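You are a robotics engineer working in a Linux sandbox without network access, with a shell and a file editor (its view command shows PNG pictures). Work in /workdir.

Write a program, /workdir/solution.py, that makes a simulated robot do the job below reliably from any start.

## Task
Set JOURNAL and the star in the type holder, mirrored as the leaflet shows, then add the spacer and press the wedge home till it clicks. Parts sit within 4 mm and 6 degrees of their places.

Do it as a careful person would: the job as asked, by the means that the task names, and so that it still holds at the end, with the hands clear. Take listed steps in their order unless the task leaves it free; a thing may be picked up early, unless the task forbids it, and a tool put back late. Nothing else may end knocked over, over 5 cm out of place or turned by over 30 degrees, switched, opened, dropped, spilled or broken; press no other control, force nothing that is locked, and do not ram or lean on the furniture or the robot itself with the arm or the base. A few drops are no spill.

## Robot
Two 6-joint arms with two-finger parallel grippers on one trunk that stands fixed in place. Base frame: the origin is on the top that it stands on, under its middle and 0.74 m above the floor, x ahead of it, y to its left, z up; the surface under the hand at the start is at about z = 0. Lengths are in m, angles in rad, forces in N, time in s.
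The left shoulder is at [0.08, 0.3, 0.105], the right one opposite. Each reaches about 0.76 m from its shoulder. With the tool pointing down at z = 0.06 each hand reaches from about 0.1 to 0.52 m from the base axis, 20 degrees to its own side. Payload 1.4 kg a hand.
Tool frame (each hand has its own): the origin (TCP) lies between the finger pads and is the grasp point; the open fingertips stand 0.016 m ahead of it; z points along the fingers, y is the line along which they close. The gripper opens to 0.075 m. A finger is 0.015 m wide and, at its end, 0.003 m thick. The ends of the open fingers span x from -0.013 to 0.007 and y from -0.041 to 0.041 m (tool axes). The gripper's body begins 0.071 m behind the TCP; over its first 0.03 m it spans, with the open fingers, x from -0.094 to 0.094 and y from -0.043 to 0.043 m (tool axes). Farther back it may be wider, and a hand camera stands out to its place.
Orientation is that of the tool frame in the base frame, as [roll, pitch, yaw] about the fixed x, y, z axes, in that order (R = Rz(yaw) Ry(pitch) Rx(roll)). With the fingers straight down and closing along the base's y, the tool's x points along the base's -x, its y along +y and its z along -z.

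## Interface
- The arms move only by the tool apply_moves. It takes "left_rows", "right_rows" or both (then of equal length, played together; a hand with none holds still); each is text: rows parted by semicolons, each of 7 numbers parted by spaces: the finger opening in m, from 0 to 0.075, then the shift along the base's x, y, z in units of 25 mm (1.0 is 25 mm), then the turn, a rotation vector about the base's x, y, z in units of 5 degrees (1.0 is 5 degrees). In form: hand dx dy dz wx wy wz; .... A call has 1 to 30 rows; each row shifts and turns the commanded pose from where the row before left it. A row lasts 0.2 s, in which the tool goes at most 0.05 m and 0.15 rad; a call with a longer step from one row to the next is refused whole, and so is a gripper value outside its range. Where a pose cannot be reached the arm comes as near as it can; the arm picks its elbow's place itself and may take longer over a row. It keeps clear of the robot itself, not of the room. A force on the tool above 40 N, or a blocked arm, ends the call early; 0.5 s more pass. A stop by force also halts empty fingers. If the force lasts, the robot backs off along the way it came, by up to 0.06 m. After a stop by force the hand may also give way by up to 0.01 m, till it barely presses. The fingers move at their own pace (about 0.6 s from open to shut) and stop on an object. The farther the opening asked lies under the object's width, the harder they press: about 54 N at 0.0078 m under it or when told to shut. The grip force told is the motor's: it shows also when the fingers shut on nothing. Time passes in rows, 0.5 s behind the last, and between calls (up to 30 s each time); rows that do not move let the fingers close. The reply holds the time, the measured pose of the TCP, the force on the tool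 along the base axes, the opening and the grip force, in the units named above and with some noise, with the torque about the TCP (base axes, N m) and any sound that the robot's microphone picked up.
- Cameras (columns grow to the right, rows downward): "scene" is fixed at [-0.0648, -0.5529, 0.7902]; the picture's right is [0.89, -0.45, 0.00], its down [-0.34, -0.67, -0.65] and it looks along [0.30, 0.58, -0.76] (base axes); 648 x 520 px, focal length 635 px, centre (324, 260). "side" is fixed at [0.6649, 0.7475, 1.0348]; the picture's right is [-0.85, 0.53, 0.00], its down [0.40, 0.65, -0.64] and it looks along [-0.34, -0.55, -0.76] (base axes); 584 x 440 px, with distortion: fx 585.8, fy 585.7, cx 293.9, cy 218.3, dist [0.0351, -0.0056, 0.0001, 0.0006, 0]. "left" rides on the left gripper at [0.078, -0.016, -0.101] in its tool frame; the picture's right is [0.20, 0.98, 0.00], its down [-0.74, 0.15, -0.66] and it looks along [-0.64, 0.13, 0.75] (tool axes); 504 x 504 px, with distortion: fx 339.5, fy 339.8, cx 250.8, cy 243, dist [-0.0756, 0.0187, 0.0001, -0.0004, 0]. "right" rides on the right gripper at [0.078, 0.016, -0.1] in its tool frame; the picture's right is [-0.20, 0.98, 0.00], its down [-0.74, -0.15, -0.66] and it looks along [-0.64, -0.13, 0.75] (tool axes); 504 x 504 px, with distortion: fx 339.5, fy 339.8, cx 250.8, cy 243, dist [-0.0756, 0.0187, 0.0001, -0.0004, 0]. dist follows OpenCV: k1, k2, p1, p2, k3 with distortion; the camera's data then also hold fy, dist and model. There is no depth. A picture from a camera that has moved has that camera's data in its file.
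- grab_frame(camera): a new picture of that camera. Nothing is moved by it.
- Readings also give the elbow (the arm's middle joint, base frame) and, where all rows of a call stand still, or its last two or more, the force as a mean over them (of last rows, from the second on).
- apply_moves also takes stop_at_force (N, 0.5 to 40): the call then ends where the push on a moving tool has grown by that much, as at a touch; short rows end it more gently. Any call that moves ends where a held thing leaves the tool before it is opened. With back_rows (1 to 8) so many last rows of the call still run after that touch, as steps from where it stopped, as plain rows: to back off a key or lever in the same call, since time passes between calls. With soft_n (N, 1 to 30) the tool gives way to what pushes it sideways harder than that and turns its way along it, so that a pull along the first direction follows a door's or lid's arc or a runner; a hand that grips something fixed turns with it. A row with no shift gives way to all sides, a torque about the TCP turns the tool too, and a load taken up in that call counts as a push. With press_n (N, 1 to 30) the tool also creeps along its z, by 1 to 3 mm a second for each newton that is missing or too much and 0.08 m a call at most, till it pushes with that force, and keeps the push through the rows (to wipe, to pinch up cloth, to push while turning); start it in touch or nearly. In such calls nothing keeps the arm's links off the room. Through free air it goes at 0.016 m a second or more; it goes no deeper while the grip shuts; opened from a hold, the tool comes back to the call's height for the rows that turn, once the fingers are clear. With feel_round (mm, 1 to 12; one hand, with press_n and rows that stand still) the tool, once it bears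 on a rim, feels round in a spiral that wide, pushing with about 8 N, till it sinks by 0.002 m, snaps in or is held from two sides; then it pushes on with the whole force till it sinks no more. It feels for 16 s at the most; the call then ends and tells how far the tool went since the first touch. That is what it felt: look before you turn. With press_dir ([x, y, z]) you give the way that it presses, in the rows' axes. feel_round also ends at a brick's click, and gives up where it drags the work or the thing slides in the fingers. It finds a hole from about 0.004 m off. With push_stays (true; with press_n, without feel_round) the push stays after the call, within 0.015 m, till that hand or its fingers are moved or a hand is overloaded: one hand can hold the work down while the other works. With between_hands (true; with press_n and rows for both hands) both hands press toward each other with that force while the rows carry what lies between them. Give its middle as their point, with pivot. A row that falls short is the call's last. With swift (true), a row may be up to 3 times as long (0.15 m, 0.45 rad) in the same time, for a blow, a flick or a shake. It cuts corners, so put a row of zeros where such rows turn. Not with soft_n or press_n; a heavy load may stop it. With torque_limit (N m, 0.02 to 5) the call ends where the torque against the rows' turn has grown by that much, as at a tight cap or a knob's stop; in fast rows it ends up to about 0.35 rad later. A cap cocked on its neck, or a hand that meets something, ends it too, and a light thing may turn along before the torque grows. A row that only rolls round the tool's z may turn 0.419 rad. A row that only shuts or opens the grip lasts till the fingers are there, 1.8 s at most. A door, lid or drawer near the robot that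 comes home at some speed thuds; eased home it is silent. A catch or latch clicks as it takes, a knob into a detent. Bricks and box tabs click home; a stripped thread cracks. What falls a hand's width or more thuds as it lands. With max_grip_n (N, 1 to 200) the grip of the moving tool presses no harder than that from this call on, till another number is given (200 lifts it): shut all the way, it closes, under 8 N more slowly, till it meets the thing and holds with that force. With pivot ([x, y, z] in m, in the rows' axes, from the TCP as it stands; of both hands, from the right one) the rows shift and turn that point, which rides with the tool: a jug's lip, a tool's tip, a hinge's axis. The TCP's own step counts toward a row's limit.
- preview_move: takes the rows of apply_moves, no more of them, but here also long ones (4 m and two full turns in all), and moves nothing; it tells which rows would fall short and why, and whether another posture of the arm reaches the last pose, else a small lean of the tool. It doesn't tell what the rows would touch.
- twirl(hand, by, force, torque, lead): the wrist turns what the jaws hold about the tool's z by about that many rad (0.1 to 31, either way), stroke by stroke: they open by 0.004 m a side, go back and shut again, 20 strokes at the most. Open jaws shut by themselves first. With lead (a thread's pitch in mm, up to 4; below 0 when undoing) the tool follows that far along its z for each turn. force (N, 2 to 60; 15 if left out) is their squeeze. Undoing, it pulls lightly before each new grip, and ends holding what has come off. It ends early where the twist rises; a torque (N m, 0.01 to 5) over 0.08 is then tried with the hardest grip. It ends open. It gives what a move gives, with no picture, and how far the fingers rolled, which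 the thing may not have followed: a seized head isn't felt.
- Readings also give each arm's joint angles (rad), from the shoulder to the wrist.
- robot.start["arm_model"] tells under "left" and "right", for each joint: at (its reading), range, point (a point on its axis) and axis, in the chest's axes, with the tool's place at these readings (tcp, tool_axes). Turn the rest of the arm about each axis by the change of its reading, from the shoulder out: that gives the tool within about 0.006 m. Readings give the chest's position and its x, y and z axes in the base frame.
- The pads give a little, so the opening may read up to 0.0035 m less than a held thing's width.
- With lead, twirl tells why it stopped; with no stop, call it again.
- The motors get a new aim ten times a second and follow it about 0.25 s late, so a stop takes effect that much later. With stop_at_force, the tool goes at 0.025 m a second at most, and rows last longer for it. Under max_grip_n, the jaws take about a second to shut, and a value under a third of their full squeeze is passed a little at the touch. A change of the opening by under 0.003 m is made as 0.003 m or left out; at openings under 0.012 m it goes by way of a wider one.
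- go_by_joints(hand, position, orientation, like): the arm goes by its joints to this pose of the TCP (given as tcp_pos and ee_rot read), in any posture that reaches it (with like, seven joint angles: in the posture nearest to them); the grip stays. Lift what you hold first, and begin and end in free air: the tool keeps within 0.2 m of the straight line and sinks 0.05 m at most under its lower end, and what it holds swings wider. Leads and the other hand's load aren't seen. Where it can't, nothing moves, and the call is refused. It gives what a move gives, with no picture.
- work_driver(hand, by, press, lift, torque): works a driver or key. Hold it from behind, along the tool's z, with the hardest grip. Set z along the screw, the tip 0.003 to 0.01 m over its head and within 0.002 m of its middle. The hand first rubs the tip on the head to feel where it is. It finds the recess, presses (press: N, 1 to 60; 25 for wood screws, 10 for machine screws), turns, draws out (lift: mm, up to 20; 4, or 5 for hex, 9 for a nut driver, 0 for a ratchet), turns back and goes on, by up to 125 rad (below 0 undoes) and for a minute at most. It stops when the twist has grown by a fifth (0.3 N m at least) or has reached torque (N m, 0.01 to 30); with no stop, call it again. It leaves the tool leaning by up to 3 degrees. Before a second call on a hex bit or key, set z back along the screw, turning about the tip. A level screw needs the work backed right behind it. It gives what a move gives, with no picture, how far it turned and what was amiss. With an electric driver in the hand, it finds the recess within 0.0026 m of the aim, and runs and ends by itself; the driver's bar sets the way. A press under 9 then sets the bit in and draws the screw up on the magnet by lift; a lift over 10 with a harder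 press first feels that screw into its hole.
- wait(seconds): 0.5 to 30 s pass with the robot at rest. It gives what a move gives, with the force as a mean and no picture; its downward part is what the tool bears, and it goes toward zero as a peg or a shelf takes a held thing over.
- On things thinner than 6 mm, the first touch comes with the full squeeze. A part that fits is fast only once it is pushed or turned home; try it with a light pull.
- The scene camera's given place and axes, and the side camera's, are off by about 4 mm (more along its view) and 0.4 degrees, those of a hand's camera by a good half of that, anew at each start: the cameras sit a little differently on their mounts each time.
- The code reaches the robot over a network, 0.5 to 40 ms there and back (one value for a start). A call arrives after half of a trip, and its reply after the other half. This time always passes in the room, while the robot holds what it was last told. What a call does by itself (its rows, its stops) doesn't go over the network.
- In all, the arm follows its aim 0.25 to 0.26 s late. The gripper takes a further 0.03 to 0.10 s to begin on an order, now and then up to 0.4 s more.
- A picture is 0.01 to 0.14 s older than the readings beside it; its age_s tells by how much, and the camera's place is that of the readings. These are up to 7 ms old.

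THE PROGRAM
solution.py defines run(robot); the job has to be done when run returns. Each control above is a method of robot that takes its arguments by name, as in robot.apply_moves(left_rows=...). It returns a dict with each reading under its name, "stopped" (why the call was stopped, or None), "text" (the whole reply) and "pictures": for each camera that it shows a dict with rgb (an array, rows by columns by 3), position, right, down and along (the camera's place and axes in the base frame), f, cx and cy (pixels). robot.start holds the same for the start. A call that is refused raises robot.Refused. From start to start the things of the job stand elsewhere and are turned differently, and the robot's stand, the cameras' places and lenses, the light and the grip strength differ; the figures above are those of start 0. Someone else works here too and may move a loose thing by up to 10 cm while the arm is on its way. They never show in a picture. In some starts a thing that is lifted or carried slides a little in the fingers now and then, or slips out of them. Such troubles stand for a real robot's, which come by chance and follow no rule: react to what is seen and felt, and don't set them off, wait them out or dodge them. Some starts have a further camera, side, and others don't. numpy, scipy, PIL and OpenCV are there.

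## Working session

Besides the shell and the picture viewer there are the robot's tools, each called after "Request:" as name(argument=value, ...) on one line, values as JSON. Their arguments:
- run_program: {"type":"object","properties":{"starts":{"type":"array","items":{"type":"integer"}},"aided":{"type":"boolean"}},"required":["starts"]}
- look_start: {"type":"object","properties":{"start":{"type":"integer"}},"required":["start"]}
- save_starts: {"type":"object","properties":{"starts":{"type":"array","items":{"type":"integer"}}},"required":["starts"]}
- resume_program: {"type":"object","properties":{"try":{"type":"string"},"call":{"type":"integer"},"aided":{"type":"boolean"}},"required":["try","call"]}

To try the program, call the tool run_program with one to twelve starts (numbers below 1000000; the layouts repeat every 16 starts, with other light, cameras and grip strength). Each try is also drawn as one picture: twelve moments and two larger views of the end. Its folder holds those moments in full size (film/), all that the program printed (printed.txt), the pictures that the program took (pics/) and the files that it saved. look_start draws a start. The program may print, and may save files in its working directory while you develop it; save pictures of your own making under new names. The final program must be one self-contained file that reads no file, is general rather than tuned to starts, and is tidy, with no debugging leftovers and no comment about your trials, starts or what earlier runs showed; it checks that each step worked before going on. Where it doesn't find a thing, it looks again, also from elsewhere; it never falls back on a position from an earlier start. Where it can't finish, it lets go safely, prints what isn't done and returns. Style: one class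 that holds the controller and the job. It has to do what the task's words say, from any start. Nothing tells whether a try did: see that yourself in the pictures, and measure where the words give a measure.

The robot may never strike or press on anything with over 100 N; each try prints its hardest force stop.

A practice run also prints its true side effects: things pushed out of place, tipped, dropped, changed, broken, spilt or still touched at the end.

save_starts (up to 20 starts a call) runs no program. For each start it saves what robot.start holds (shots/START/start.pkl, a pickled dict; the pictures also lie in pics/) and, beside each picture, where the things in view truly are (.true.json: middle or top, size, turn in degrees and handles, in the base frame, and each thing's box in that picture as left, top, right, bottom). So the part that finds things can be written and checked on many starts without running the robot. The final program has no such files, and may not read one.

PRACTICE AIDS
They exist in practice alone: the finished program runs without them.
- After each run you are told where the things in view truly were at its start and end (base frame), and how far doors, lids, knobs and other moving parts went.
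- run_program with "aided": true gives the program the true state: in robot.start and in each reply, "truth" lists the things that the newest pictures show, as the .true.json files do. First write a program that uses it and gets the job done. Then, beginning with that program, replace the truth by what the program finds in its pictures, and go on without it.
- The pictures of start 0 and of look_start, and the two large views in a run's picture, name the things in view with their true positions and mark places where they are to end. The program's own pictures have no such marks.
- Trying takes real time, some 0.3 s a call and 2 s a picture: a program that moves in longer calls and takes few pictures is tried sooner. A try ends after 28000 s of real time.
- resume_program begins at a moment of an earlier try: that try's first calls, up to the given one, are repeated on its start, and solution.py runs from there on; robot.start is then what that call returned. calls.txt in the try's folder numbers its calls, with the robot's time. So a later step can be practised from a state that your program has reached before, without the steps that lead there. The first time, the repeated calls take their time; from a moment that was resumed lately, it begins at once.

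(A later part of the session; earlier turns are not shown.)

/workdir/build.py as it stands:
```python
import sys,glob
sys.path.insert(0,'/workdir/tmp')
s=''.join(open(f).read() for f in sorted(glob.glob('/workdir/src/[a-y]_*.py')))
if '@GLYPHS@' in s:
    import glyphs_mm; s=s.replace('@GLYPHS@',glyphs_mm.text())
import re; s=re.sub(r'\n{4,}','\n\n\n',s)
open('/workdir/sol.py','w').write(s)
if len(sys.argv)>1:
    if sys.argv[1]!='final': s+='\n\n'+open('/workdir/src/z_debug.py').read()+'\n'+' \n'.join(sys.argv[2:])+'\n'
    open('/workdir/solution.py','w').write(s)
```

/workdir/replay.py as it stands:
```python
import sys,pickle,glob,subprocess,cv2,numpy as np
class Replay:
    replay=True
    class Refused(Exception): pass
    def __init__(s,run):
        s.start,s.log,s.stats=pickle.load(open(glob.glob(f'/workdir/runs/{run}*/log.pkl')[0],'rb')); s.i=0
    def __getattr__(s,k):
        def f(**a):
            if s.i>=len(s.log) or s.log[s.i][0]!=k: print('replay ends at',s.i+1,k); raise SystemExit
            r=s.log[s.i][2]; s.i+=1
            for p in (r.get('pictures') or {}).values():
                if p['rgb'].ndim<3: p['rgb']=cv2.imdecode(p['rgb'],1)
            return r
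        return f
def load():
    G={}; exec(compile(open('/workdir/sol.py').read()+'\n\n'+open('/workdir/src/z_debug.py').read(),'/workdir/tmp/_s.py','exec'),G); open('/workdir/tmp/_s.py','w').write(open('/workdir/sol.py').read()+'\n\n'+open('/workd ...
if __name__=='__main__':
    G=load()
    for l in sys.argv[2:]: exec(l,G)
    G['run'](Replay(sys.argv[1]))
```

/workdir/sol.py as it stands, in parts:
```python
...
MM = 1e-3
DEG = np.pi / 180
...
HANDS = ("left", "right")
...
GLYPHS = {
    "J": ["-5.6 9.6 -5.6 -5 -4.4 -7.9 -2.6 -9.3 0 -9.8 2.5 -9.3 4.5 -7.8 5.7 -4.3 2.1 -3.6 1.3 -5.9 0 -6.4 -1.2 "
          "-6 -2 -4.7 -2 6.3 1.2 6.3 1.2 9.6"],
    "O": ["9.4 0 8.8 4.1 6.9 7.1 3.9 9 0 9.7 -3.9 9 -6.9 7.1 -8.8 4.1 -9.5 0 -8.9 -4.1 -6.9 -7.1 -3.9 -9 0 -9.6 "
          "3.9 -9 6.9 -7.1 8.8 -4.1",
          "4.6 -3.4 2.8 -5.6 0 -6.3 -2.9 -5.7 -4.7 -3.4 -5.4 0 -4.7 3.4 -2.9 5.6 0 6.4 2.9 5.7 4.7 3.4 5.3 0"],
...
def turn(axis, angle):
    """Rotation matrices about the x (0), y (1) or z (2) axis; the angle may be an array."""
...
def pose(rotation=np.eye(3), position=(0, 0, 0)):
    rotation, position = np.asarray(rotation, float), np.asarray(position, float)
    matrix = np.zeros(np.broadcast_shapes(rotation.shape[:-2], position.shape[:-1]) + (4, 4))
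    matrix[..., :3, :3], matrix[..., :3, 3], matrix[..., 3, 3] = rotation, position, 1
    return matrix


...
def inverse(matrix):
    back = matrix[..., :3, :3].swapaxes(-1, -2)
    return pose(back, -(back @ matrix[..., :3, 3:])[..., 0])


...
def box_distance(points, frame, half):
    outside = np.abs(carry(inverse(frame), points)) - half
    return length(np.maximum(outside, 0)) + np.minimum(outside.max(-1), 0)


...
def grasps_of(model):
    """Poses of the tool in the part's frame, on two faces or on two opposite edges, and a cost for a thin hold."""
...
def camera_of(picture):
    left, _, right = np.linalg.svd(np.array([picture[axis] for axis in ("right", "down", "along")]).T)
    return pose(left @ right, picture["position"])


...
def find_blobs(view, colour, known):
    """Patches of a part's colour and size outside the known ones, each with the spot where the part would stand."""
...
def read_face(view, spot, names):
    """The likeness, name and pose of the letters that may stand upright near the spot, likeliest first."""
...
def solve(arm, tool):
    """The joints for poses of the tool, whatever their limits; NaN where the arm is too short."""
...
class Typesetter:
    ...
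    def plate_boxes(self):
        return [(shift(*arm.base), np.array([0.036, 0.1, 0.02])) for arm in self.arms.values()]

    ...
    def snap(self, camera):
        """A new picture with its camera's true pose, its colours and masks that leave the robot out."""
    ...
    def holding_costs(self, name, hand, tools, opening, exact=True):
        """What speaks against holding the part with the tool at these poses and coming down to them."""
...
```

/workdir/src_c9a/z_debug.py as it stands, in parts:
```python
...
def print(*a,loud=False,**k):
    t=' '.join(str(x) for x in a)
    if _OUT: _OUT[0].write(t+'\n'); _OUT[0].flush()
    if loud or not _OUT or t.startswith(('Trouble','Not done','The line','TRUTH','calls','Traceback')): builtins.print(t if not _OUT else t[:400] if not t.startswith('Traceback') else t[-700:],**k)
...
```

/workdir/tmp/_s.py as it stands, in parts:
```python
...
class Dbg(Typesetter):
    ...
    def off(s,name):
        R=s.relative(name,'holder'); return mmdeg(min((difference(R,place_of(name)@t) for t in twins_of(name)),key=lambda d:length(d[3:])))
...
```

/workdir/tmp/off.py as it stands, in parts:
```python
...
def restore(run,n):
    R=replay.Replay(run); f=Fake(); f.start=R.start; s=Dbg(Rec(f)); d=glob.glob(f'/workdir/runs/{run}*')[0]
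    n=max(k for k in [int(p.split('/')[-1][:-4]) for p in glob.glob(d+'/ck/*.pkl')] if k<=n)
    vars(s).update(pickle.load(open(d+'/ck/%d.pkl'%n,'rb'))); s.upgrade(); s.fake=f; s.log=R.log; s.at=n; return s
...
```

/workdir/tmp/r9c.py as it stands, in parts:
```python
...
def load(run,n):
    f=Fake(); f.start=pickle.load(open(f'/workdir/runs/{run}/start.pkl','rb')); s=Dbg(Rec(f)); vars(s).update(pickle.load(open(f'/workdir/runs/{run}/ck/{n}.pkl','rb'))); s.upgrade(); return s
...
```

Request:
run_program(starts=[43,44,45,46,47,48,49,50,51,52,53,54], aided=false)

```text
start 43: the program ran to its end; ended at 535 s after 850 calls; force stops 0; side effects: none; picture: runs/039_start43/film.png
truly, at the start (base frame, m): type holder middle [0.37, -0.348, 0.012], turned -86.0 degrees; brass letter middle [0.448, -0.643, 0.012], turned 46.0 degrees; brass letter middle [0.062, -0.461, 0.012], turned -167.0 degrees; brass letter middle [0.347, -0.008, 0.012], turned 129.0 degrees; brass letter middle [0.091, -0.561, 0.012], turned -148.0 degrees; brass letter middle [0.372, 0.119, 0.012], turned -35.0 degrees; brass letter middle [0.425, -0.112, 0.012], turned 6.0 degrees; brass letter middle [0.15, -0.165, 0.012], turned -135.0 degrees; brass star middle [0.147, -0.106, 0.012], turned -92.0 degrees; silver spacer middle [0.234, -0.136, 0.01], turned 176.0 degrees; red wedge middle [0.254, -0.544, 0.008], turned -46.0 degrees; leaflet middle [0.641, -0.339, 0.133], turned -102.0 degrees
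truly, at the end (base frame, m): type holder middle [0.37, -0.348, 0.012], turned -86.0 degrees; brass letter middle [0.317, -0.441, 0.026], turned -86.0 degrees; brass letter middle [0.316, -0.422, 0.026], turned 94.0 degrees; brass letter middle [0.314, -0.401, 0.026], turned -86.0 degrees; brass letter middle [0.313, -0.381, 0.026], turned -86.0 degrees; brass letter middle [0.312, -0.361, 0.026], turned -86.0 degrees; brass letter middle [0.31, -0.339, 0.026], turned -86.0 degrees; brass letter middle [0.31, -0.319, 0.026], turned -86.0 degrees; brass star middle [0.308, -0.298, 0.026], turned -86.0 degrees; silver spacer middle [0.307, -0.279, 0.024], turned -86.0 degrees; red wedge middle [0.306, -0.263, 0.029], turned 95.0 degrees
The line is set and the wedge has clicked home.

start 44: the program ran to its end; ended at 693 s after 2837 calls; force stops 0; side effects: none; picture: runs/039_start44/film.png
truly, at the start (base frame, m): type holder middle [0.36, 0.073, 0.012], turned -102.0 degrees; brass letter middle [0.236, -0.448, 0.012], turned -159.0 degrees; brass letter middle [0.389, -0.325, 0.012], turned 145.0 degrees; brass letter middle [0.318, 0.272, 0.012], turned 146.0 degrees; brass letter middle [0.071, -0.145, 0.012], turned 161.0 degrees; brass letter middle [0.153, 0.339, 0.012], turned 109.0 degrees; brass letter middle [0.382, 0.25, 0.012], turned 11.0 degrees; brass letter middle [0.444, 0.278, 0.012], turned 143.0 degrees; brass star middle [0.068, 0.15, 0.012], turned 6.0 degrees; silver spacer middle [0.196, -0.03, 0.01], turned -104.0 degrees; red wedge middle [0.268, -0.263, 0.008], turned -10.0 degrees; leaflet middle [0.663, 0.076, 0.133], turned -101.0 degrees
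truly, at the end (base frame, m): type holder middle [0.36, 0.073, 0.012], turned -102.0 degrees; brass letter middle [0.284, -0.003, 0.026], turned -102.0 degrees; brass letter middle [0.288, 0.016, 0.026], turned -102.0 degrees; brass letter middle [0.292, 0.036, 0.026], turned -102.0 degrees; brass letter middle [0.297, 0.055, 0.026], turned -102.0 degrees; brass letter middle [0.301, 0.075, 0.026], turned -102.0 degrees; brass letter middle [0.305, 0.097, 0.026], turned -102.0 degrees; brass letter middle [0.309, 0.117, 0.026], turned -102.0 degrees; brass star middle [0.314, 0.137, 0.026], turned -102.0 degrees; silver spacer middle [0.317, 0.156, 0.024], turned 78.0 degrees; red wedge middle [0.321, 0.171, 0.029], turned 78.0 degrees
Trouble (set J): it slipped out
The line is set and the wedge has clicked home.

start 45: the program ran to its end; ended at 572 s after 1137 calls; force stops 0; side effects: none; picture: runs/039_start45/film.png
truly, at the start (base frame, m): type holder middle [0.344, 0.317, 0.012], turned -52.0 degrees; brass letter middle [0.19, 0.076, 0.012], turned 147.0 degrees; brass letter middle [0.231, 0.118, 0.012], turned 1.0 degrees; brass letter middle [0.259, 0.657, 0.012], turned -98.0 degrees; brass letter middle [0.329, -0.03, 0.012], turned 167.0 degrees; brass letter middle [0.345, 0.517, 0.012], turned -179.0 degrees; brass letter middle [0.238, 0.61, 0.012], turned -56.0 degrees; brass letter middle [0.116, 0.462, 0.012], turned -24.0 degrees; brass star middle [0.131, 0.585, 0.012], turned 179.0 degrees; silver spacer middle [0.42, 0.073, 0.01], turned 97.0 degrees; red wedge middle [0.173, -0.017, 0.008], turned 147.0 degrees; leaflet middle [0.631, 0.194, 0.133], turned -95.0 degrees
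truly, at the end (base frame, m): type holder middle [0.344, 0.317, 0.012], turned -52.0 degrees; brass letter middle [0.353, 0.211, 0.026], turned -52.0 degrees; brass letter middle [0.341, 0.225, 0.026], turned -52.0 degrees; brass letter middle [0.328, 0.242, 0.026], turned -52.0 degrees; brass letter middle [0.316, 0.258, 0.026], turned -52.0 degrees; brass letter middle [0.304, 0.273, 0.026], turned 128.0 degrees; brass letter middle [0.29, 0.291, 0.026], turned -52.0 degrees; brass letter middle [0.278, 0.307, 0.026], turned -52.0 degrees; brass star middle [0.265, 0.323, 0.026], turned -52.0 degrees; silver spacer middle [0.253, 0.339, 0.024], turned 127.0 degrees; red wedge middle [0.244, 0.351, 0.029], turned -52.0 degrees
Trouble (set A): it isn't where it was
The line is set and the wedge has clicked home.

start 46: the simulator could not run this start; take another

start 47: the program ran to its end; ended at 573 s after 889 calls; force stops 0; side effects: none; picture: runs/039_start47/film.png
truly, at the start (base frame, m): type holder middle [0.372, -0.107, 0.012], turned -93.0 degrees; brass letter middle [0.195, -0.514, 0.012], turned 140.0 degrees; brass letter middle [0.272, -0.365, 0.012], turned -43.0 degrees; brass letter middle [0.379, 0.22, 0.012], turned -64.0 degrees; brass letter middle [0.235, 0.007, 0.012], turned -120.0 degrees; brass letter middle [0.326, 0.225, 0.012], turned 108.0 degrees; brass letter middle [0.273, 0.214, 0.012], turned 44.0 degrees; brass letter middle [0.344, 0.082, 0.012], turned -64.0 degrees; brass star middle [0.103, 0.02, 0.012], turned 71.0 degrees; silver spacer middle [0.281, -0.28, 0.01], turned -72.0 degrees; red wedge middle [0.122, -0.142, 0.008], turned -179.0 degrees; leaflet middle [0.639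, 0.036, 0.133], turned -91.0 degrees
truly, at the end (base frame, m): type holder middle [0.372, -0.107, 0.012], turned -93.0 degrees; brass letter middle [0.309, -0.193, 0.026], turned -93.0 degrees; brass letter middle [0.31, -0.175, 0.026], turned 87.0 degrees; brass letter middle [0.311, -0.153, 0.026], turned -93.0 degrees; brass letter middle [0.312, -0.134, 0.026], turned -93.0 degrees; brass letter middle [0.312, -0.114, 0.026], turned 87.0 degrees; brass letter middle [0.314, -0.092, 0.026], turned -93.0 degrees; brass letter middle [0.315, -0.071, 0.026], turned -93.0 degrees; brass star middle [0.315, -0.051, 0.026], turned -93.0 degrees; silver spacer middle [0.317, -0.031, 0.024], turned 87.0 degrees; red wedge middle [0.317, -0.016, 0.029], turned -93.0 degrees
The line is set and the wedge has clicked home.

start 48: the program ran to its end; ended at 549 s after 829 calls; force stops 0; side effects: none; picture: runs/039_start48/film.png
truly, at the start (base frame, m): type holder middle [0.257, 0.054, 0.012], turned -92.0 degrees; brass letter middle [0.274, -0.348, 0.012], turned 154.0 degrees; brass letter middle [0.395, -0.204, 0.012], turned -131.0 degrees; brass letter middle [0.097, 0.151, 0.012], turned -86.0 degrees; brass letter middle [0.27, -0.106, 0.012], turned -58.0 degrees; brass letter middle [0.231, 0.29, 0.012], turned -155.0 degrees; brass letter middle [0.414, 0.325, 0.012], turned 175.0 degrees; brass letter middle [0.396, 0.077, 0.012], turned -102.0 degrees; brass star middle [0.207, 0.226, 0.012], turned 34.0 degrees; silver spacer middle [0.121, -0.18, 0.01], turned -124.0 degrees; red wedge middle [0.291, -0.281, 0.008], turned -13.0 degrees; leaflet middle [0.604, 0.085, 0.133], turned -84.0 degrees
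truly, at the end (base frame, m): type holder middle [0.257, 0.054, 0.012], turned -92.0 degrees; brass letter middle [0.195, -0.033, 0.026], turned -92.0 degrees; brass letter middle [0.196, -0.014, 0.026], turned -92.0 degrees; brass letter middle [0.197, 0.007, 0.026], turned -92.0 degrees; brass letter middle [0.198, 0.026, 0.026], turned -92.0 degrees; brass letter middle [0.198, 0.046, 0.026], turned 88.0 degrees; brass letter middle [0.199, 0.069, 0.026], turned -92.0 degrees; brass letter middle [0.2, 0.089, 0.026], turned -92.0 degrees; brass star middle [0.2, 0.11, 0.026], turned -92.0 degrees; silver spacer middle [0.202, 0.129, 0.024], turned -93.0 degrees; red wedge middle [0.202, 0.144, 0.029], turned 88.0 degrees
The line is set and the wedge has clicked home.

start 49: the program ran to its end; ended at 517 s after 873 calls; force stops 0; side effects: none; picture: runs/039_start49/film.png
truly, at the start (base frame, m): type holder middle [0.389, -0.043, 0.012], turned -92.0 degrees; brass letter middle [0.176, -0.139, 0.012], turned 116.0 degrees; brass letter middle [0.257, -0.126, 0.012], turned -172.0 degrees; brass letter middle [0.413, 0.213, 0.012], turned -14.0 degrees; brass letter middle [0.35, -0.279, 0.012], turned -106.0 degrees; brass letter middle [0.245, 0.062, 0.012], turned -13.0 degrees; brass letter middle [0.121, 0.001, 0.012], turned 30.0 degrees; brass letter middle [0.184, 0.15, 0.012], turned -111.0 degrees; brass star middle [0.263, 0.308, 0.012], turned -86.0 degrees; silver spacer middle [0.095, -0.442, 0.01], turned 100.0 degrees; red wedge middle [0.213, -0.473, 0.008], turned -118.0 degrees; leaflet middle [0.639, -0.005, 0.133], turned -91.0 degrees
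truly, at the end (base frame, m): type holder middle [0.389, -0.043, 0.012], turned -92.0 degrees; brass letter middle [0.328, -0.131, 0.026], turned -92.0 degrees; brass letter middle [0.328, -0.112, 0.026], turned -92.0 degrees; brass letter middle [0.328, -0.091, 0.026], turned -92.0 degrees; brass letter middle [0.329, -0.071, 0.026], turned -92.0 degrees; brass letter middle [0.33, -0.051, 0.026], turned 88.0 degrees; brass letter middle [0.331, -0.029, 0.026], turned -92.0 degrees; brass letter middle [0.332, -0.008, 0.026], turned -92.0 degrees; brass star middle [0.332, 0.012, 0.026], turned -92.0 degrees; silver spacer middle [0.332, 0.032, 0.024], turned -90.0 degrees; red wedge middle [0.333, 0.047, 0.029], turned -93.0 degrees
The line is set and the wedge has clicked home.

start 50: the program ran to its end; ended at 711 s after 1572 calls; force stops 0; side effects: none; picture: runs/039_start50/film.png
truly, at the start (base frame, m): type holder middle [0.324, 0.1, 0.012], turned -90.0 degrees; brass letter middle [0.14, 0.081, 0.012], turned -71.0 degrees; brass letter middle [0.109, -0.17, 0.012], turned 155.0 degrees; brass letter middle [0.318, 0.277, 0.012], turned 4.0 degrees; brass letter middle [0.23, -0.186, 0.012], turned 79.0 degrees; brass letter middle [0.135, 0.319, 0.012], turned 138.0 degrees; brass letter middle [0.232, 0.398, 0.012], turned -100.0 degrees; brass letter middle [0.204, 0.329, 0.012], turned -4.0 degrees; brass star middle [0.156, 0.443, 0.012], turned 17.0 degrees; silver spacer middle [0.19, -0.041, 0.01], turned 48.0 degrees; red wedge middle [0.453, -0.07, 0.008], turned -45.0 degrees
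truly, at the end (base frame, m): type holder middle [0.324, 0.1, 0.012], turned -90.0 degrees; brass letter middle [0.265, 0.011, 0.026], turned -90.0 degrees; brass letter middle [0.265, 0.029, 0.026], turned 90.0 degrees; brass letter middle [0.265, 0.051, 0.026], turned -90.0 degrees; brass letter middle [0.265, 0.07, 0.026], turned -90.0 degrees; brass letter middle [0.265, 0.09, 0.026], turned -90.0 degrees; brass letter middle [0.265, 0.113, 0.026], turned -90.0 degrees; brass letter middle [0.265, 0.133, 0.026], turned -90.0 degrees; brass star middle [0.265, 0.153, 0.026], turned -90.0 degrees; silver spacer middle [0.265, 0.173, 0.024], turned 90.0 degrees; red wedge middle [0.265, 0.188, 0.029], turned 90.0 degrees
Trouble (set J): it slipped out
Trouble (set N): it slipped out
The line is set and the wedge has clicked home.

start 51: the program ran to its end; ended at 586 s after 1038 calls; force stops 0; side effects: none; picture: runs/039_start51/film.png
truly, at the start (base frame, m): type holder middle [0.37, -0.317, 0.012], turned 157.0 degrees; brass letter middle [0.174, -0.287, 0.012], turned 119.0 degrees; brass letter middle [0.23, -0.654, 0.012], turned 85.0 degrees; brass letter middle [0.105, 0.135, 0.012], turned -111.0 degrees; brass letter middle [0.302, -0.589, 0.012], turned -75.0 degrees; brass letter middle [0.181, -0.11, 0.012], turned -129.0 degrees; brass letter middle [0.463, -0.135, 0.012], turned -178.0 degrees; brass letter middle [0.326, -0.127, 0.012], turned -117.0 degrees; brass star middle [0.324, 0.14, 0.012], turned -111.0 degrees; silver spacer middle [0.41, -0.669, 0.01], turned 63.0 degrees; red wedge middle [0.155, -0.651, 0.008], turned 75.0 degrees; leaflet middle [0.632, -0.411, 0.133], turned -91.0 degrees
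truly, at the end (base frame, m): type holder middle [0.37, -0.317, 0.012], turned 157.0 degrees; brass letter middle [0.311, -0.228, 0.026], turned 157.0 degrees; brass letter middle [0.328, -0.235, 0.026], turned 157.0 degrees; brass letter middle [0.348, -0.243, 0.026], turned 157.0 degrees; brass letter middle [0.365, -0.251, 0.026], turned 157.0 degrees; brass letter middle [0.384, -0.259, 0.026], turned 157.0 degrees; brass letter middle [0.404, -0.268, 0.026], turned 157.0 degrees; brass letter middle [0.423, -0.276, 0.026], turned 157.0 degrees; brass star middle [0.442, -0.284, 0.026], turned 157.0 degrees; silver spacer middle [0.459, -0.292, 0.024], turned -23.0 degrees; red wedge middle [0.474, -0.298, 0.029], turned 157.0 degrees
The line is set and the wedge has clicked home.

start 52: the program ran to its end; ended at 961 s after 1696 calls; force stops 0; side effects: none; picture: runs/039_start52/film.png
truly, at the start (base frame, m): type holder middle [0.233, -0.086, 0.012], turned 147.0 degrees; brass letter middle [0.355, -0.344, 0.012], turned 107.0 degrees; brass letter middle [0.513, -0.312, 0.012], turned 3.0 degrees; brass letter middle [0.157, 0.342, 0.012], turned -153.0 degrees; brass letter middle [0.21, -0.323, 0.012], turned 163.0 degrees; brass letter middle [0.216, 0.204, 0.012], turned -89.0 degrees; brass letter middle [0.423, 0.095, 0.012], turned 128.0 degrees; brass letter middle [0.279, 0.238, 0.012], turned 105.0 degrees; brass star middle [0.464, 0.196, 0.012], turned 59.0 degrees; silver spacer middle [0.373, -0.281, 0.01], turned -89.0 degrees; red wedge middle [0.368, -0.398, 0.008], turned -179.0 degrees; leaflet middle [0.569, -0.059, 0.133], turned -87.0 degrees
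truly, at the end (base frame, m): type holder middle [0.233, -0.086, 0.012], turned 147.0 degrees; brass letter middle [0.189, 0.011, 0.026], turned 147.0 degrees; brass letter middle [0.205, 0.002, 0.026], turned 147.0 degrees; brass letter middle [0.223, -0.01, 0.026], turned 147.0 degrees; brass letter middle [0.239, -0.021, 0.026], turned 147.0 degrees; brass letter middle [0.256, -0.031, 0.026], turned -33.0 degrees; brass letter middle [0.275, -0.044, 0.026], turned 147.0 degrees; brass letter middle [0.292, -0.054, 0.026], turned 147.0 degrees; brass star middle [0.309, -0.065, 0.026], turned 147.0 degrees; silver spacer middle [0.325, -0.076, 0.024], turned 147.0 degrees; red wedge middle [0.339, -0.084, 0.029], turned 148.0 degrees
Trouble (set U): it isn't where it was
Trouble (set U): no grasp brings it to the holder
Trouble (set U): no grasp brings it to the holder
Trouble (set U): no grasp brings it to the holder
Trouble (set U): no grasp brings it to the holder
Trouble (set U): no grasp brings it to the holder
Trouble (set U): no grasp brings it to the holder
Trouble (set U): no grasp brings it to the holder
Trouble (set U): no grasp brings it to the holder
Trouble (set U): no grasp brings it to the holder
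Trouble (set U): no grasp brings it to the holder
Trouble (set U): no grasp brings it to the holder
Trouble (set U): no grasp brings it to the holder
Trouble (set U): no grasp brings it to the holder
The line is set and the wedge has clicked home.

start 53: the program ran to its end; ended at 566 s after 1350 calls; force stops 0; side effects: none; picture: runs/039_start53/film.png
truly, at the start (base frame, m): type holder middle [0.408, 0.044, 0.012], turned 8.0 degrees; brass letter middle [0.197, -0.197, 0.012], turned 75.0 degrees; brass letter middle [0.262, -0.371, 0.012], turned -12.0 degrees; brass letter middle [0.175, 0.092, 0.012], turned -162.0 degrees; brass letter middle [0.274, -0.158, 0.012], turned -153.0 degrees; brass letter middle [0.244, 0.275, 0.012], turned -126.0 degrees; brass letter middle [0.192, 0.011, 0.012], turned -89.0 degrees; brass letter middle [0.274, 0.218, 0.012], turned 49.0 degrees; brass star middle [0.113, 0.153, 0.012], turned -102.0 degrees; silver spacer middle [0.383, -0.287, 0.01], turned 100.0 degrees; red wedge middle [0.252, -0.255, 0.008], turned 174.0 degrees; leaflet middle [0.688, -0.083, 0.133], turned -95.0 degrees
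truly, at the end (base frame, m): type holder middle [0.408, 0.044, 0.012], turned 8.0 degrees; brass letter middle [0.504, -0.002, 0.026], turned 8.0 degrees; brass letter middle [0.486, -0.005, 0.026], turned 8.0 degrees; brass letter middle [0.464, -0.008, 0.026], turned 8.0 degrees; brass letter middle [0.445, -0.01, 0.026], turned 8.0 degrees; brass letter middle [0.425, -0.013, 0.026], turned -172.0 degrees; brass letter middle [0.403, -0.016, 0.026], turned 8.0 degrees; brass letter middle [0.383, -0.019, 0.026], turned 8.0 degrees; brass star middle [0.363, -0.021, 0.026], turned 8.0 degrees; silver spacer middle [0.344, -0.025, 0.024], turned -172.0 degrees; red wedge middle [0.328, -0.027, 0.029], turned -172.0 degrees
The line is set and the wedge has clicked home.

start 54: the program ran to its end; ended at 514 s after 647 calls; force stops 0; side effects: none; picture: runs/039_start54/film.png
truly, at the start (base frame, m): type holder middle [0.219, -0.1, 0.012], turned 178.0 degrees; brass letter middle [0.234, -0.449, 0.012], turned -149.0 degrees; brass letter middle [0.331, -0.347, 0.012], turned -20.0 degrees; brass letter middle [0.324, 0.04, 0.012], turned 93.0 degrees; brass letter middle [0.348, -0.42, 0.012], turned 44.0 degrees; brass letter middle [0.292, 0.172, 0.012], turned 72.0 degrees; brass letter middle [0.118, 0.129, 0.012], turned 63.0 degrees; brass letter middle [0.324, 0.234, 0.012], turned 89.0 degrees; brass star middle [0.195, 0.068, 0.012], turned 106.0 degrees; silver spacer middle [0.48, -0.434, 0.01], turned -39.0 degrees; red wedge middle [0.316, -0.25, 0.008], turned -37.0 degrees; leaflet middle [0.64, -0.097, 0.133], turned -80.0 degrees
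truly, at the end (base frame, m): type holder middle [0.219, -0.1, 0.012], turned 178.0 degrees; brass letter middle [0.132, -0.039, 0.026], turned 178.0 degrees; brass letter middle [0.151, -0.039, 0.026], turned -2.0 degrees; brass letter middle [0.172, -0.04, 0.026], turned 178.0 degrees; brass letter middle [0.191, -0.041, 0.026], turned 178.0 degrees; brass letter middle [0.211, -0.042, 0.026], turned -2.0 degrees; brass letter middle [0.234, -0.042, 0.026], turned 178.0 degrees; brass letter middle [0.254, -0.043, 0.026], turned 178.0 degrees; brass star middle [0.275, -0.044, 0.026], turned 178.0 degrees; silver spacer middle [0.294, -0.044, 0.024], turned -2.0 degrees; red wedge middle [0.31, -0.045, 0.029], turned -1.0 degrees
The line is set and the wedge has clicked home.
```

View /workdir/runs/039_start52/film.png

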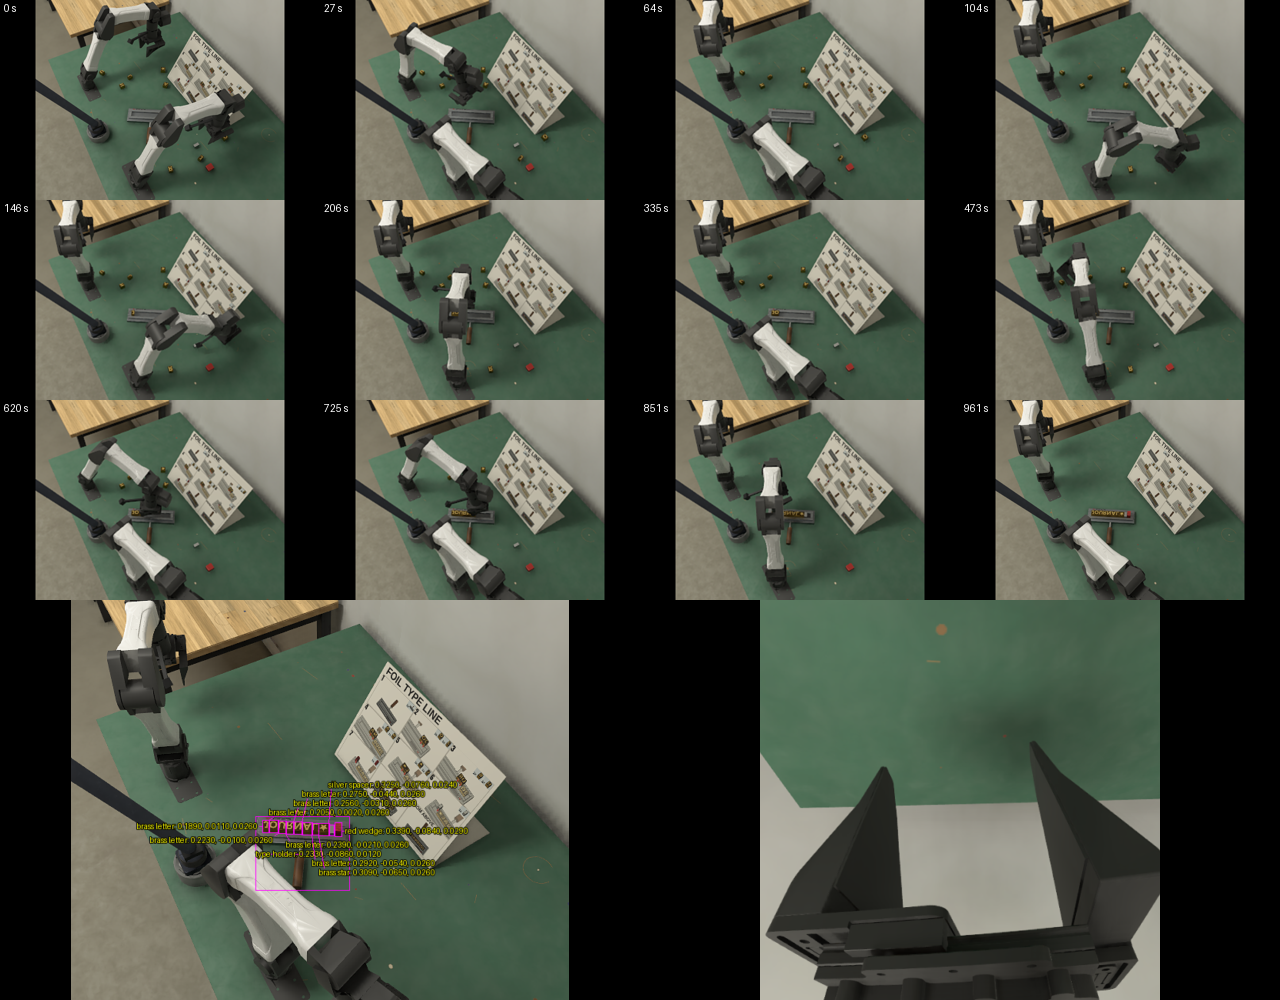

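```bash
cd /workdir; cp solution.py tmp/solution_039.py; ls runs/039_start52; ls runs/039_start52/pics | wc -l; awk '{print $4}' runs/039_start52/calls.txt | uniq -c | awk '$1>25{print NR": "$0}' | head -40
```

```text
calls.txt
film
film.png
pics
printed.txt
solution.py
394
89:     271 preview_move
127:     121 preview_move
275:     253 preview_move
478:     131 preview_move
492:     151 preview_move
```

```bash
cd /workdir && python3 build.py dbg "Dbg.V=1"
```

```text
(no output)
```

Request:
run_program(starts=[52], aided=true)

```text
start 52: the program ran to its end; ended at 579 s after 1159 calls; force stops 0; side effects: none; picture: runs/040_start52/film.png
truly, at the start (base frame, m): type holder middle [0.233, -0.086, 0.012], turned 147.0 degrees; brass letter middle [0.355, -0.344, 0.012], turned 107.0 degrees; brass letter middle [0.513, -0.312, 0.012], turned 3.0 degrees; brass letter middle [0.157, 0.342, 0.012], turned -153.0 degrees; brass letter middle [0.21, -0.323, 0.012], turned 163.0 degrees; brass letter middle [0.216, 0.204, 0.012], turned -89.0 degrees; brass letter middle [0.423, 0.095, 0.012], turned 128.0 degrees; brass letter middle [0.279, 0.238, 0.012], turned 105.0 degrees; brass star middle [0.464, 0.196, 0.012], turned 59.0 degrees; silver spacer middle [0.373, -0.281, 0.01], turned -89.0 degrees; red wedge middle [0.368, -0.398, 0.008], turned -179.0 degrees; leaflet middle [0.569, -0.059, 0.133], turned -87.0 degrees
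truly, at the end (base frame, m): type holder middle [0.233, -0.086, 0.012], turned 147.0 degrees; brass letter middle [0.189, 0.012, 0.026], turned 147.0 degrees; brass letter middle [0.205, 0.001, 0.026], turned 147.0 degrees; brass letter middle [0.223, -0.01, 0.026], turned 147.0 degrees; brass letter middle [0.239, -0.02, 0.026], turned 147.0 degrees; brass letter middle [0.256, -0.031, 0.026], turned -33.0 degrees; brass letter middle [0.275, -0.044, 0.026], turned 147.0 degrees; brass letter middle [0.292, -0.054, 0.026], turned 147.0 degrees; brass star middle [0.309, -0.066, 0.026], turned 147.0 degrees; silver spacer middle [0.326, -0.075, 0.024], turned 148.0 degrees; red wedge middle [0.339, -0.084, 0.029], turned 148.0 degrees
Trouble (set O): it isn't where it was
The line is set and the wedge has clicked home.
TRUTH J [1, 1, 0] y0 t0 | O [0, 1, 0] y0 t0 | U [1, 1, 0] y0 t0 | R [2, 0, 0] y0 t0 | N [2, 0, 0] y-180 t0 | A [1, 1, 0] y0 t0 | L [2, 0, 0] y0 t0 | star [2, 1, 0] y0 t0 | spacer [2, -1, 1] y1 t0 | wedge [1, 0, 0] y1 t0
calls 1159 real 645 sim 579 MB 306
```

```bash
cd /workdir && python3 build.py final && cmp solution.py tmp/solution_039.py && echo "final build restored"; ls runs | tail -3; ls runs/039_start52/film; grep -n "plan U\|plan O\|Trouble" runs/040_start52/v.txt | cut -c1-160; ls runs/040_start52/ck | sort -n | tr '\n' ' '; ls runs/039_start52/pics | sed -n '95,175p' | grep png | tr '\n' ' '
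```

```text
final build restored
039_start53
039_start54
040_start52
00_0s.png
01_27s.png
02_64s.png
03_104s.png
04_146s.png
05_206s.png
06_335s.png
07_473s.png
08_620s.png
09_725s.png
10_851s.png
11_961s.png
39:#381 t120 plan O right table lean 37 -> 38  tip [-0.6  0.  -0.8] camside -0.8 [0.12 0.11] 31.8s 270
43:Trouble (set O): it isn't where it was
51:#400 t145 plan O right holder lean 15 -> 15  tip [-4.8  0.   2.3] camside -1.0  3.9s 10
65:#558 t181 plan U left table lean -35 -> -35  tip [ 0.6  0.  -0.8] camside 0.7 [0.12 0.11] 26.4s 120
67:#589 t222 plan U left holder lean -0 -> -0  tip [0. 0. 1.] camside 1.0  2.7s 10
0.pkl 38.pkl 58.pkl 66.pkl 72.pkl 111.pkl 384.pkl 390.pkl 438.pkl 579.pkl 620.pkl 668.pkl 710.pkl 761.pkl 806.pkl 851.pkl 896.pkl 1035.pkl 1115.pkl 1154.pkl 1156.pkl 1158.pkl 1099_left.png 1103_left.png 110_right.png 1118_right.png 1120_right.png 1124_right.png 1127_right.png 1130_right.png 1132_right.png 1135_right.png 1139_right.png 1141_right.png 1143_right.png 1147_right.png 114_right.png 1162_left.png 1164_left.png 1167_left.png 116_right.png 1170_left.png 1173_left.png 1175_left.png 1179_left.png 1182_left.png 1184_left.png 1187_left.png 118_right.png 1191_left.png 1204_left.png 1206_left.png 120_right.png 1210_left.png 1213_left.png 1216_left.png 1218_left.png 1221_left.png 1223_left.png 1226_left.png 1230_left.png 1233_left.png 
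```

```bash
cd /workdir && python3 - <<'EOF'
import cv2,numpy as np,glob,re
d='/workdir/runs/039_start52/'
calls=[l.split() for l in open(d+'calls.txt') if l[0].isdigit()]
T={int(c[0]):float(c[1]) for c in calls}
pics=sorted((int(re.match(r'(\d+)_',p.split('/')[-1]).group(1)),p) for p in glob.glob(d+'pics/*.png'))
sel=[(n,p) for n,p in pics if 170<T.get(n,0)<480]
print([(n,p.split('_')[-1][0],round(T[n])) for n,p in sel])
ims=[cv2.resize(cv2.imread(d+'film/06_335s.png'),(420,336))]
for n,p in sel[::max(1,len(sel)//7)][:7]:
    im=cv2.resize(cv2.imread(p),(420,336)); cv2.putText(im,str(n),(5,25),0,.8,(0,255,255),2); ims.append(im)
cv2.imwrite('/workdir/tmp/m.png',np.vstack([np.hstack(ims[:4]),np.hstack(ims[4:8])]))
EOF
```

```text
[(412, 'r', 172), (416, 'r', 175), (422, 'r', 182), (436, 'r', 192), (440, 'r', 196), (444, 'r', 201), (447, 'r', 201), (450, 'r', 201), (453, 'r', 201), (456, 'r', 202), (459, 'r', 202), (461, 'r', 202), (464, 'r', 203), (469, 'r', 203), (596, 'l', 269), (599, 'l', 272), (606, 'r', 287), (612, 'l', 296), (619, 'r', 311), (626, 'l', 328), (635, 'r', 344), (641, 'l', 359), (648, 'r', 369), (655, 'l', 384), (661, 'r', 399), (668, 'l', 411), (674, 'r', 424), (681, 'l', 436), (688, 'r', 450), (694, 'l', 463)]
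```

View /workdir/tmp/m.png

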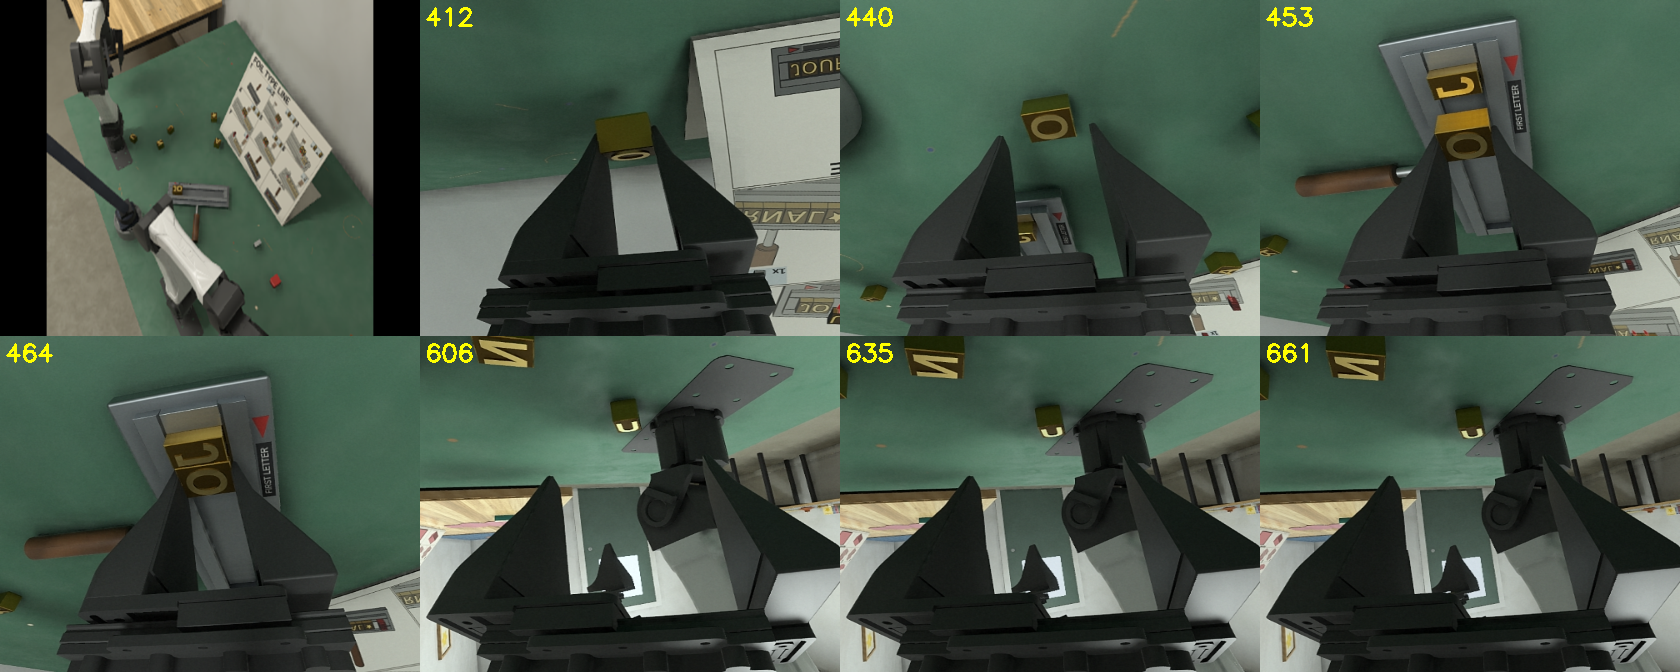

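```bash
cd /workdir && cat > tmp/t93.py <<'EOF'
exec(open('/workdir/tmp/off.py').read())
import json
s=restore('040_start52',438)
d='/workdir/runs/039_start52/pics/'
for n,h in ((599,'left'),(606,'right'),(612,'left')):
    p=json.load(open(d+'%d_%s.json'%(n,h))); p['rgb']=cv2.imread(d+'%d_%s.png'%(n,h))[...,::-1].copy()
    cam=camera_of(p); arm=s.arms[h]; q=solve(arm,cam@inverse(arm.mount)); arm.joints=q
    s.fake.r={'pictures':{h:p},'text':'','stopped':None}; s.robot.log=[]
    v=s.snap(h)
    for b in find_blobs(v,'brass',np.zeros(v.image.shape[:2],bool)):
        m=read_face(v,b.spot,list(GLYPHS))[0]
        print(n,h,b.spot.round(3),m[1],round(m[0],2),m[2][:2,3].round(3),round(np.arctan2(m[2][1,0],m[2][0,0])/DEG))
print([a.base for a in s.arms.values()], s.arms['left'].limits/DEG)
tools,w=grasps_of(s.models['U']); op=2*s.models['U'].half.max()+16*MM
xs=np.arange(.04,.23,.02); ys=np.arange(.18,.43,.02)
print('     '+' '.join('%4.2f'%y for y in ys))
for x in xs:
    row=[]
    for y in ys:
        if box_distance(np.array([x,y,.01]),*s.plate_boxes()[0])<.012: row.append('  ##'); continue
        ok=0
        for yaw in (7,30,52,75):
            P=pose(turn(2,yaw*DEG),(x,y,.0115))
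            ok+=any(np.isfinite(s.holding_costs('U',h,P@tools,op)).any() for h in HANDS)
        row.append('%4d'%ok)
    print('%.2f '%x+' '.join(row),flush=True)
EOF
sed -i 's/^s=restore(.040_start52.,438)/&\nfor n in s.on("table"):\n    if n!="U": del s.things[n]/' tmp/t93.py; time python3 tmp/t93.py
```

```text
599 left [0.12 0.29 0.02] J 0.73 [0.12 0.29] -144
606 right [0.13 0.26 0.02] L 0.63 [0.12 0.26] 42
606 right [0.21 0.21 0.02] N 0.9 [0.21 0.2 ] 90
612 left [0.2  0.2  0.02] N 0.88 [0.21 0.21] 96
612 left [0.12 0.28 0.02] U 0.93 [0.12 0.28] -150
[array([0.06, 0.3 , 0.  ]), array([ 0.06, -0.3 ,  0.  ])] [[-148.  -88.    2.  -88.    2. -118.]
 [ 173.  118.  175.   88.  178.  118.]]
     0.18 0.20 0.22 0.24 0.26 0.28 0.30 0.32 0.34 0.36 0.38 0.40 0.42
0.04    3   ##   ##   ##   ##   ##   ##   ##   ##   ##   ##   ##    4
0.06    4   ##   ##   ##   ##   ##   ##   ##   ##   ##   ##   ##    4
0.08    4   ##   ##   ##   ##   ##   ##   ##   ##   ##   ##   ##    4
0.10    4   ##   ##   ##   ##   ##   ##   ##   ##   ##   ##   ##    4
0.12    4    4    4    4    4    3    3    3    3    4    4    4    4
0.14    4    4    4    4    4    4    4    4    4    4    4    4    4
0.16    4    4    4    4    4    4    4    4    4    4    4    4    4
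0.18    4    4    4    4    4    4    4    4    4    4    4    4    4
0.20    4    4    4    4    4    4    4    4    4    4    4    4    4
0.22    4    4    4    4    4    4    4    4    4    4    4    4    4
real	1m54.120s
user	2m6.135s
sys	0m1.430s
```

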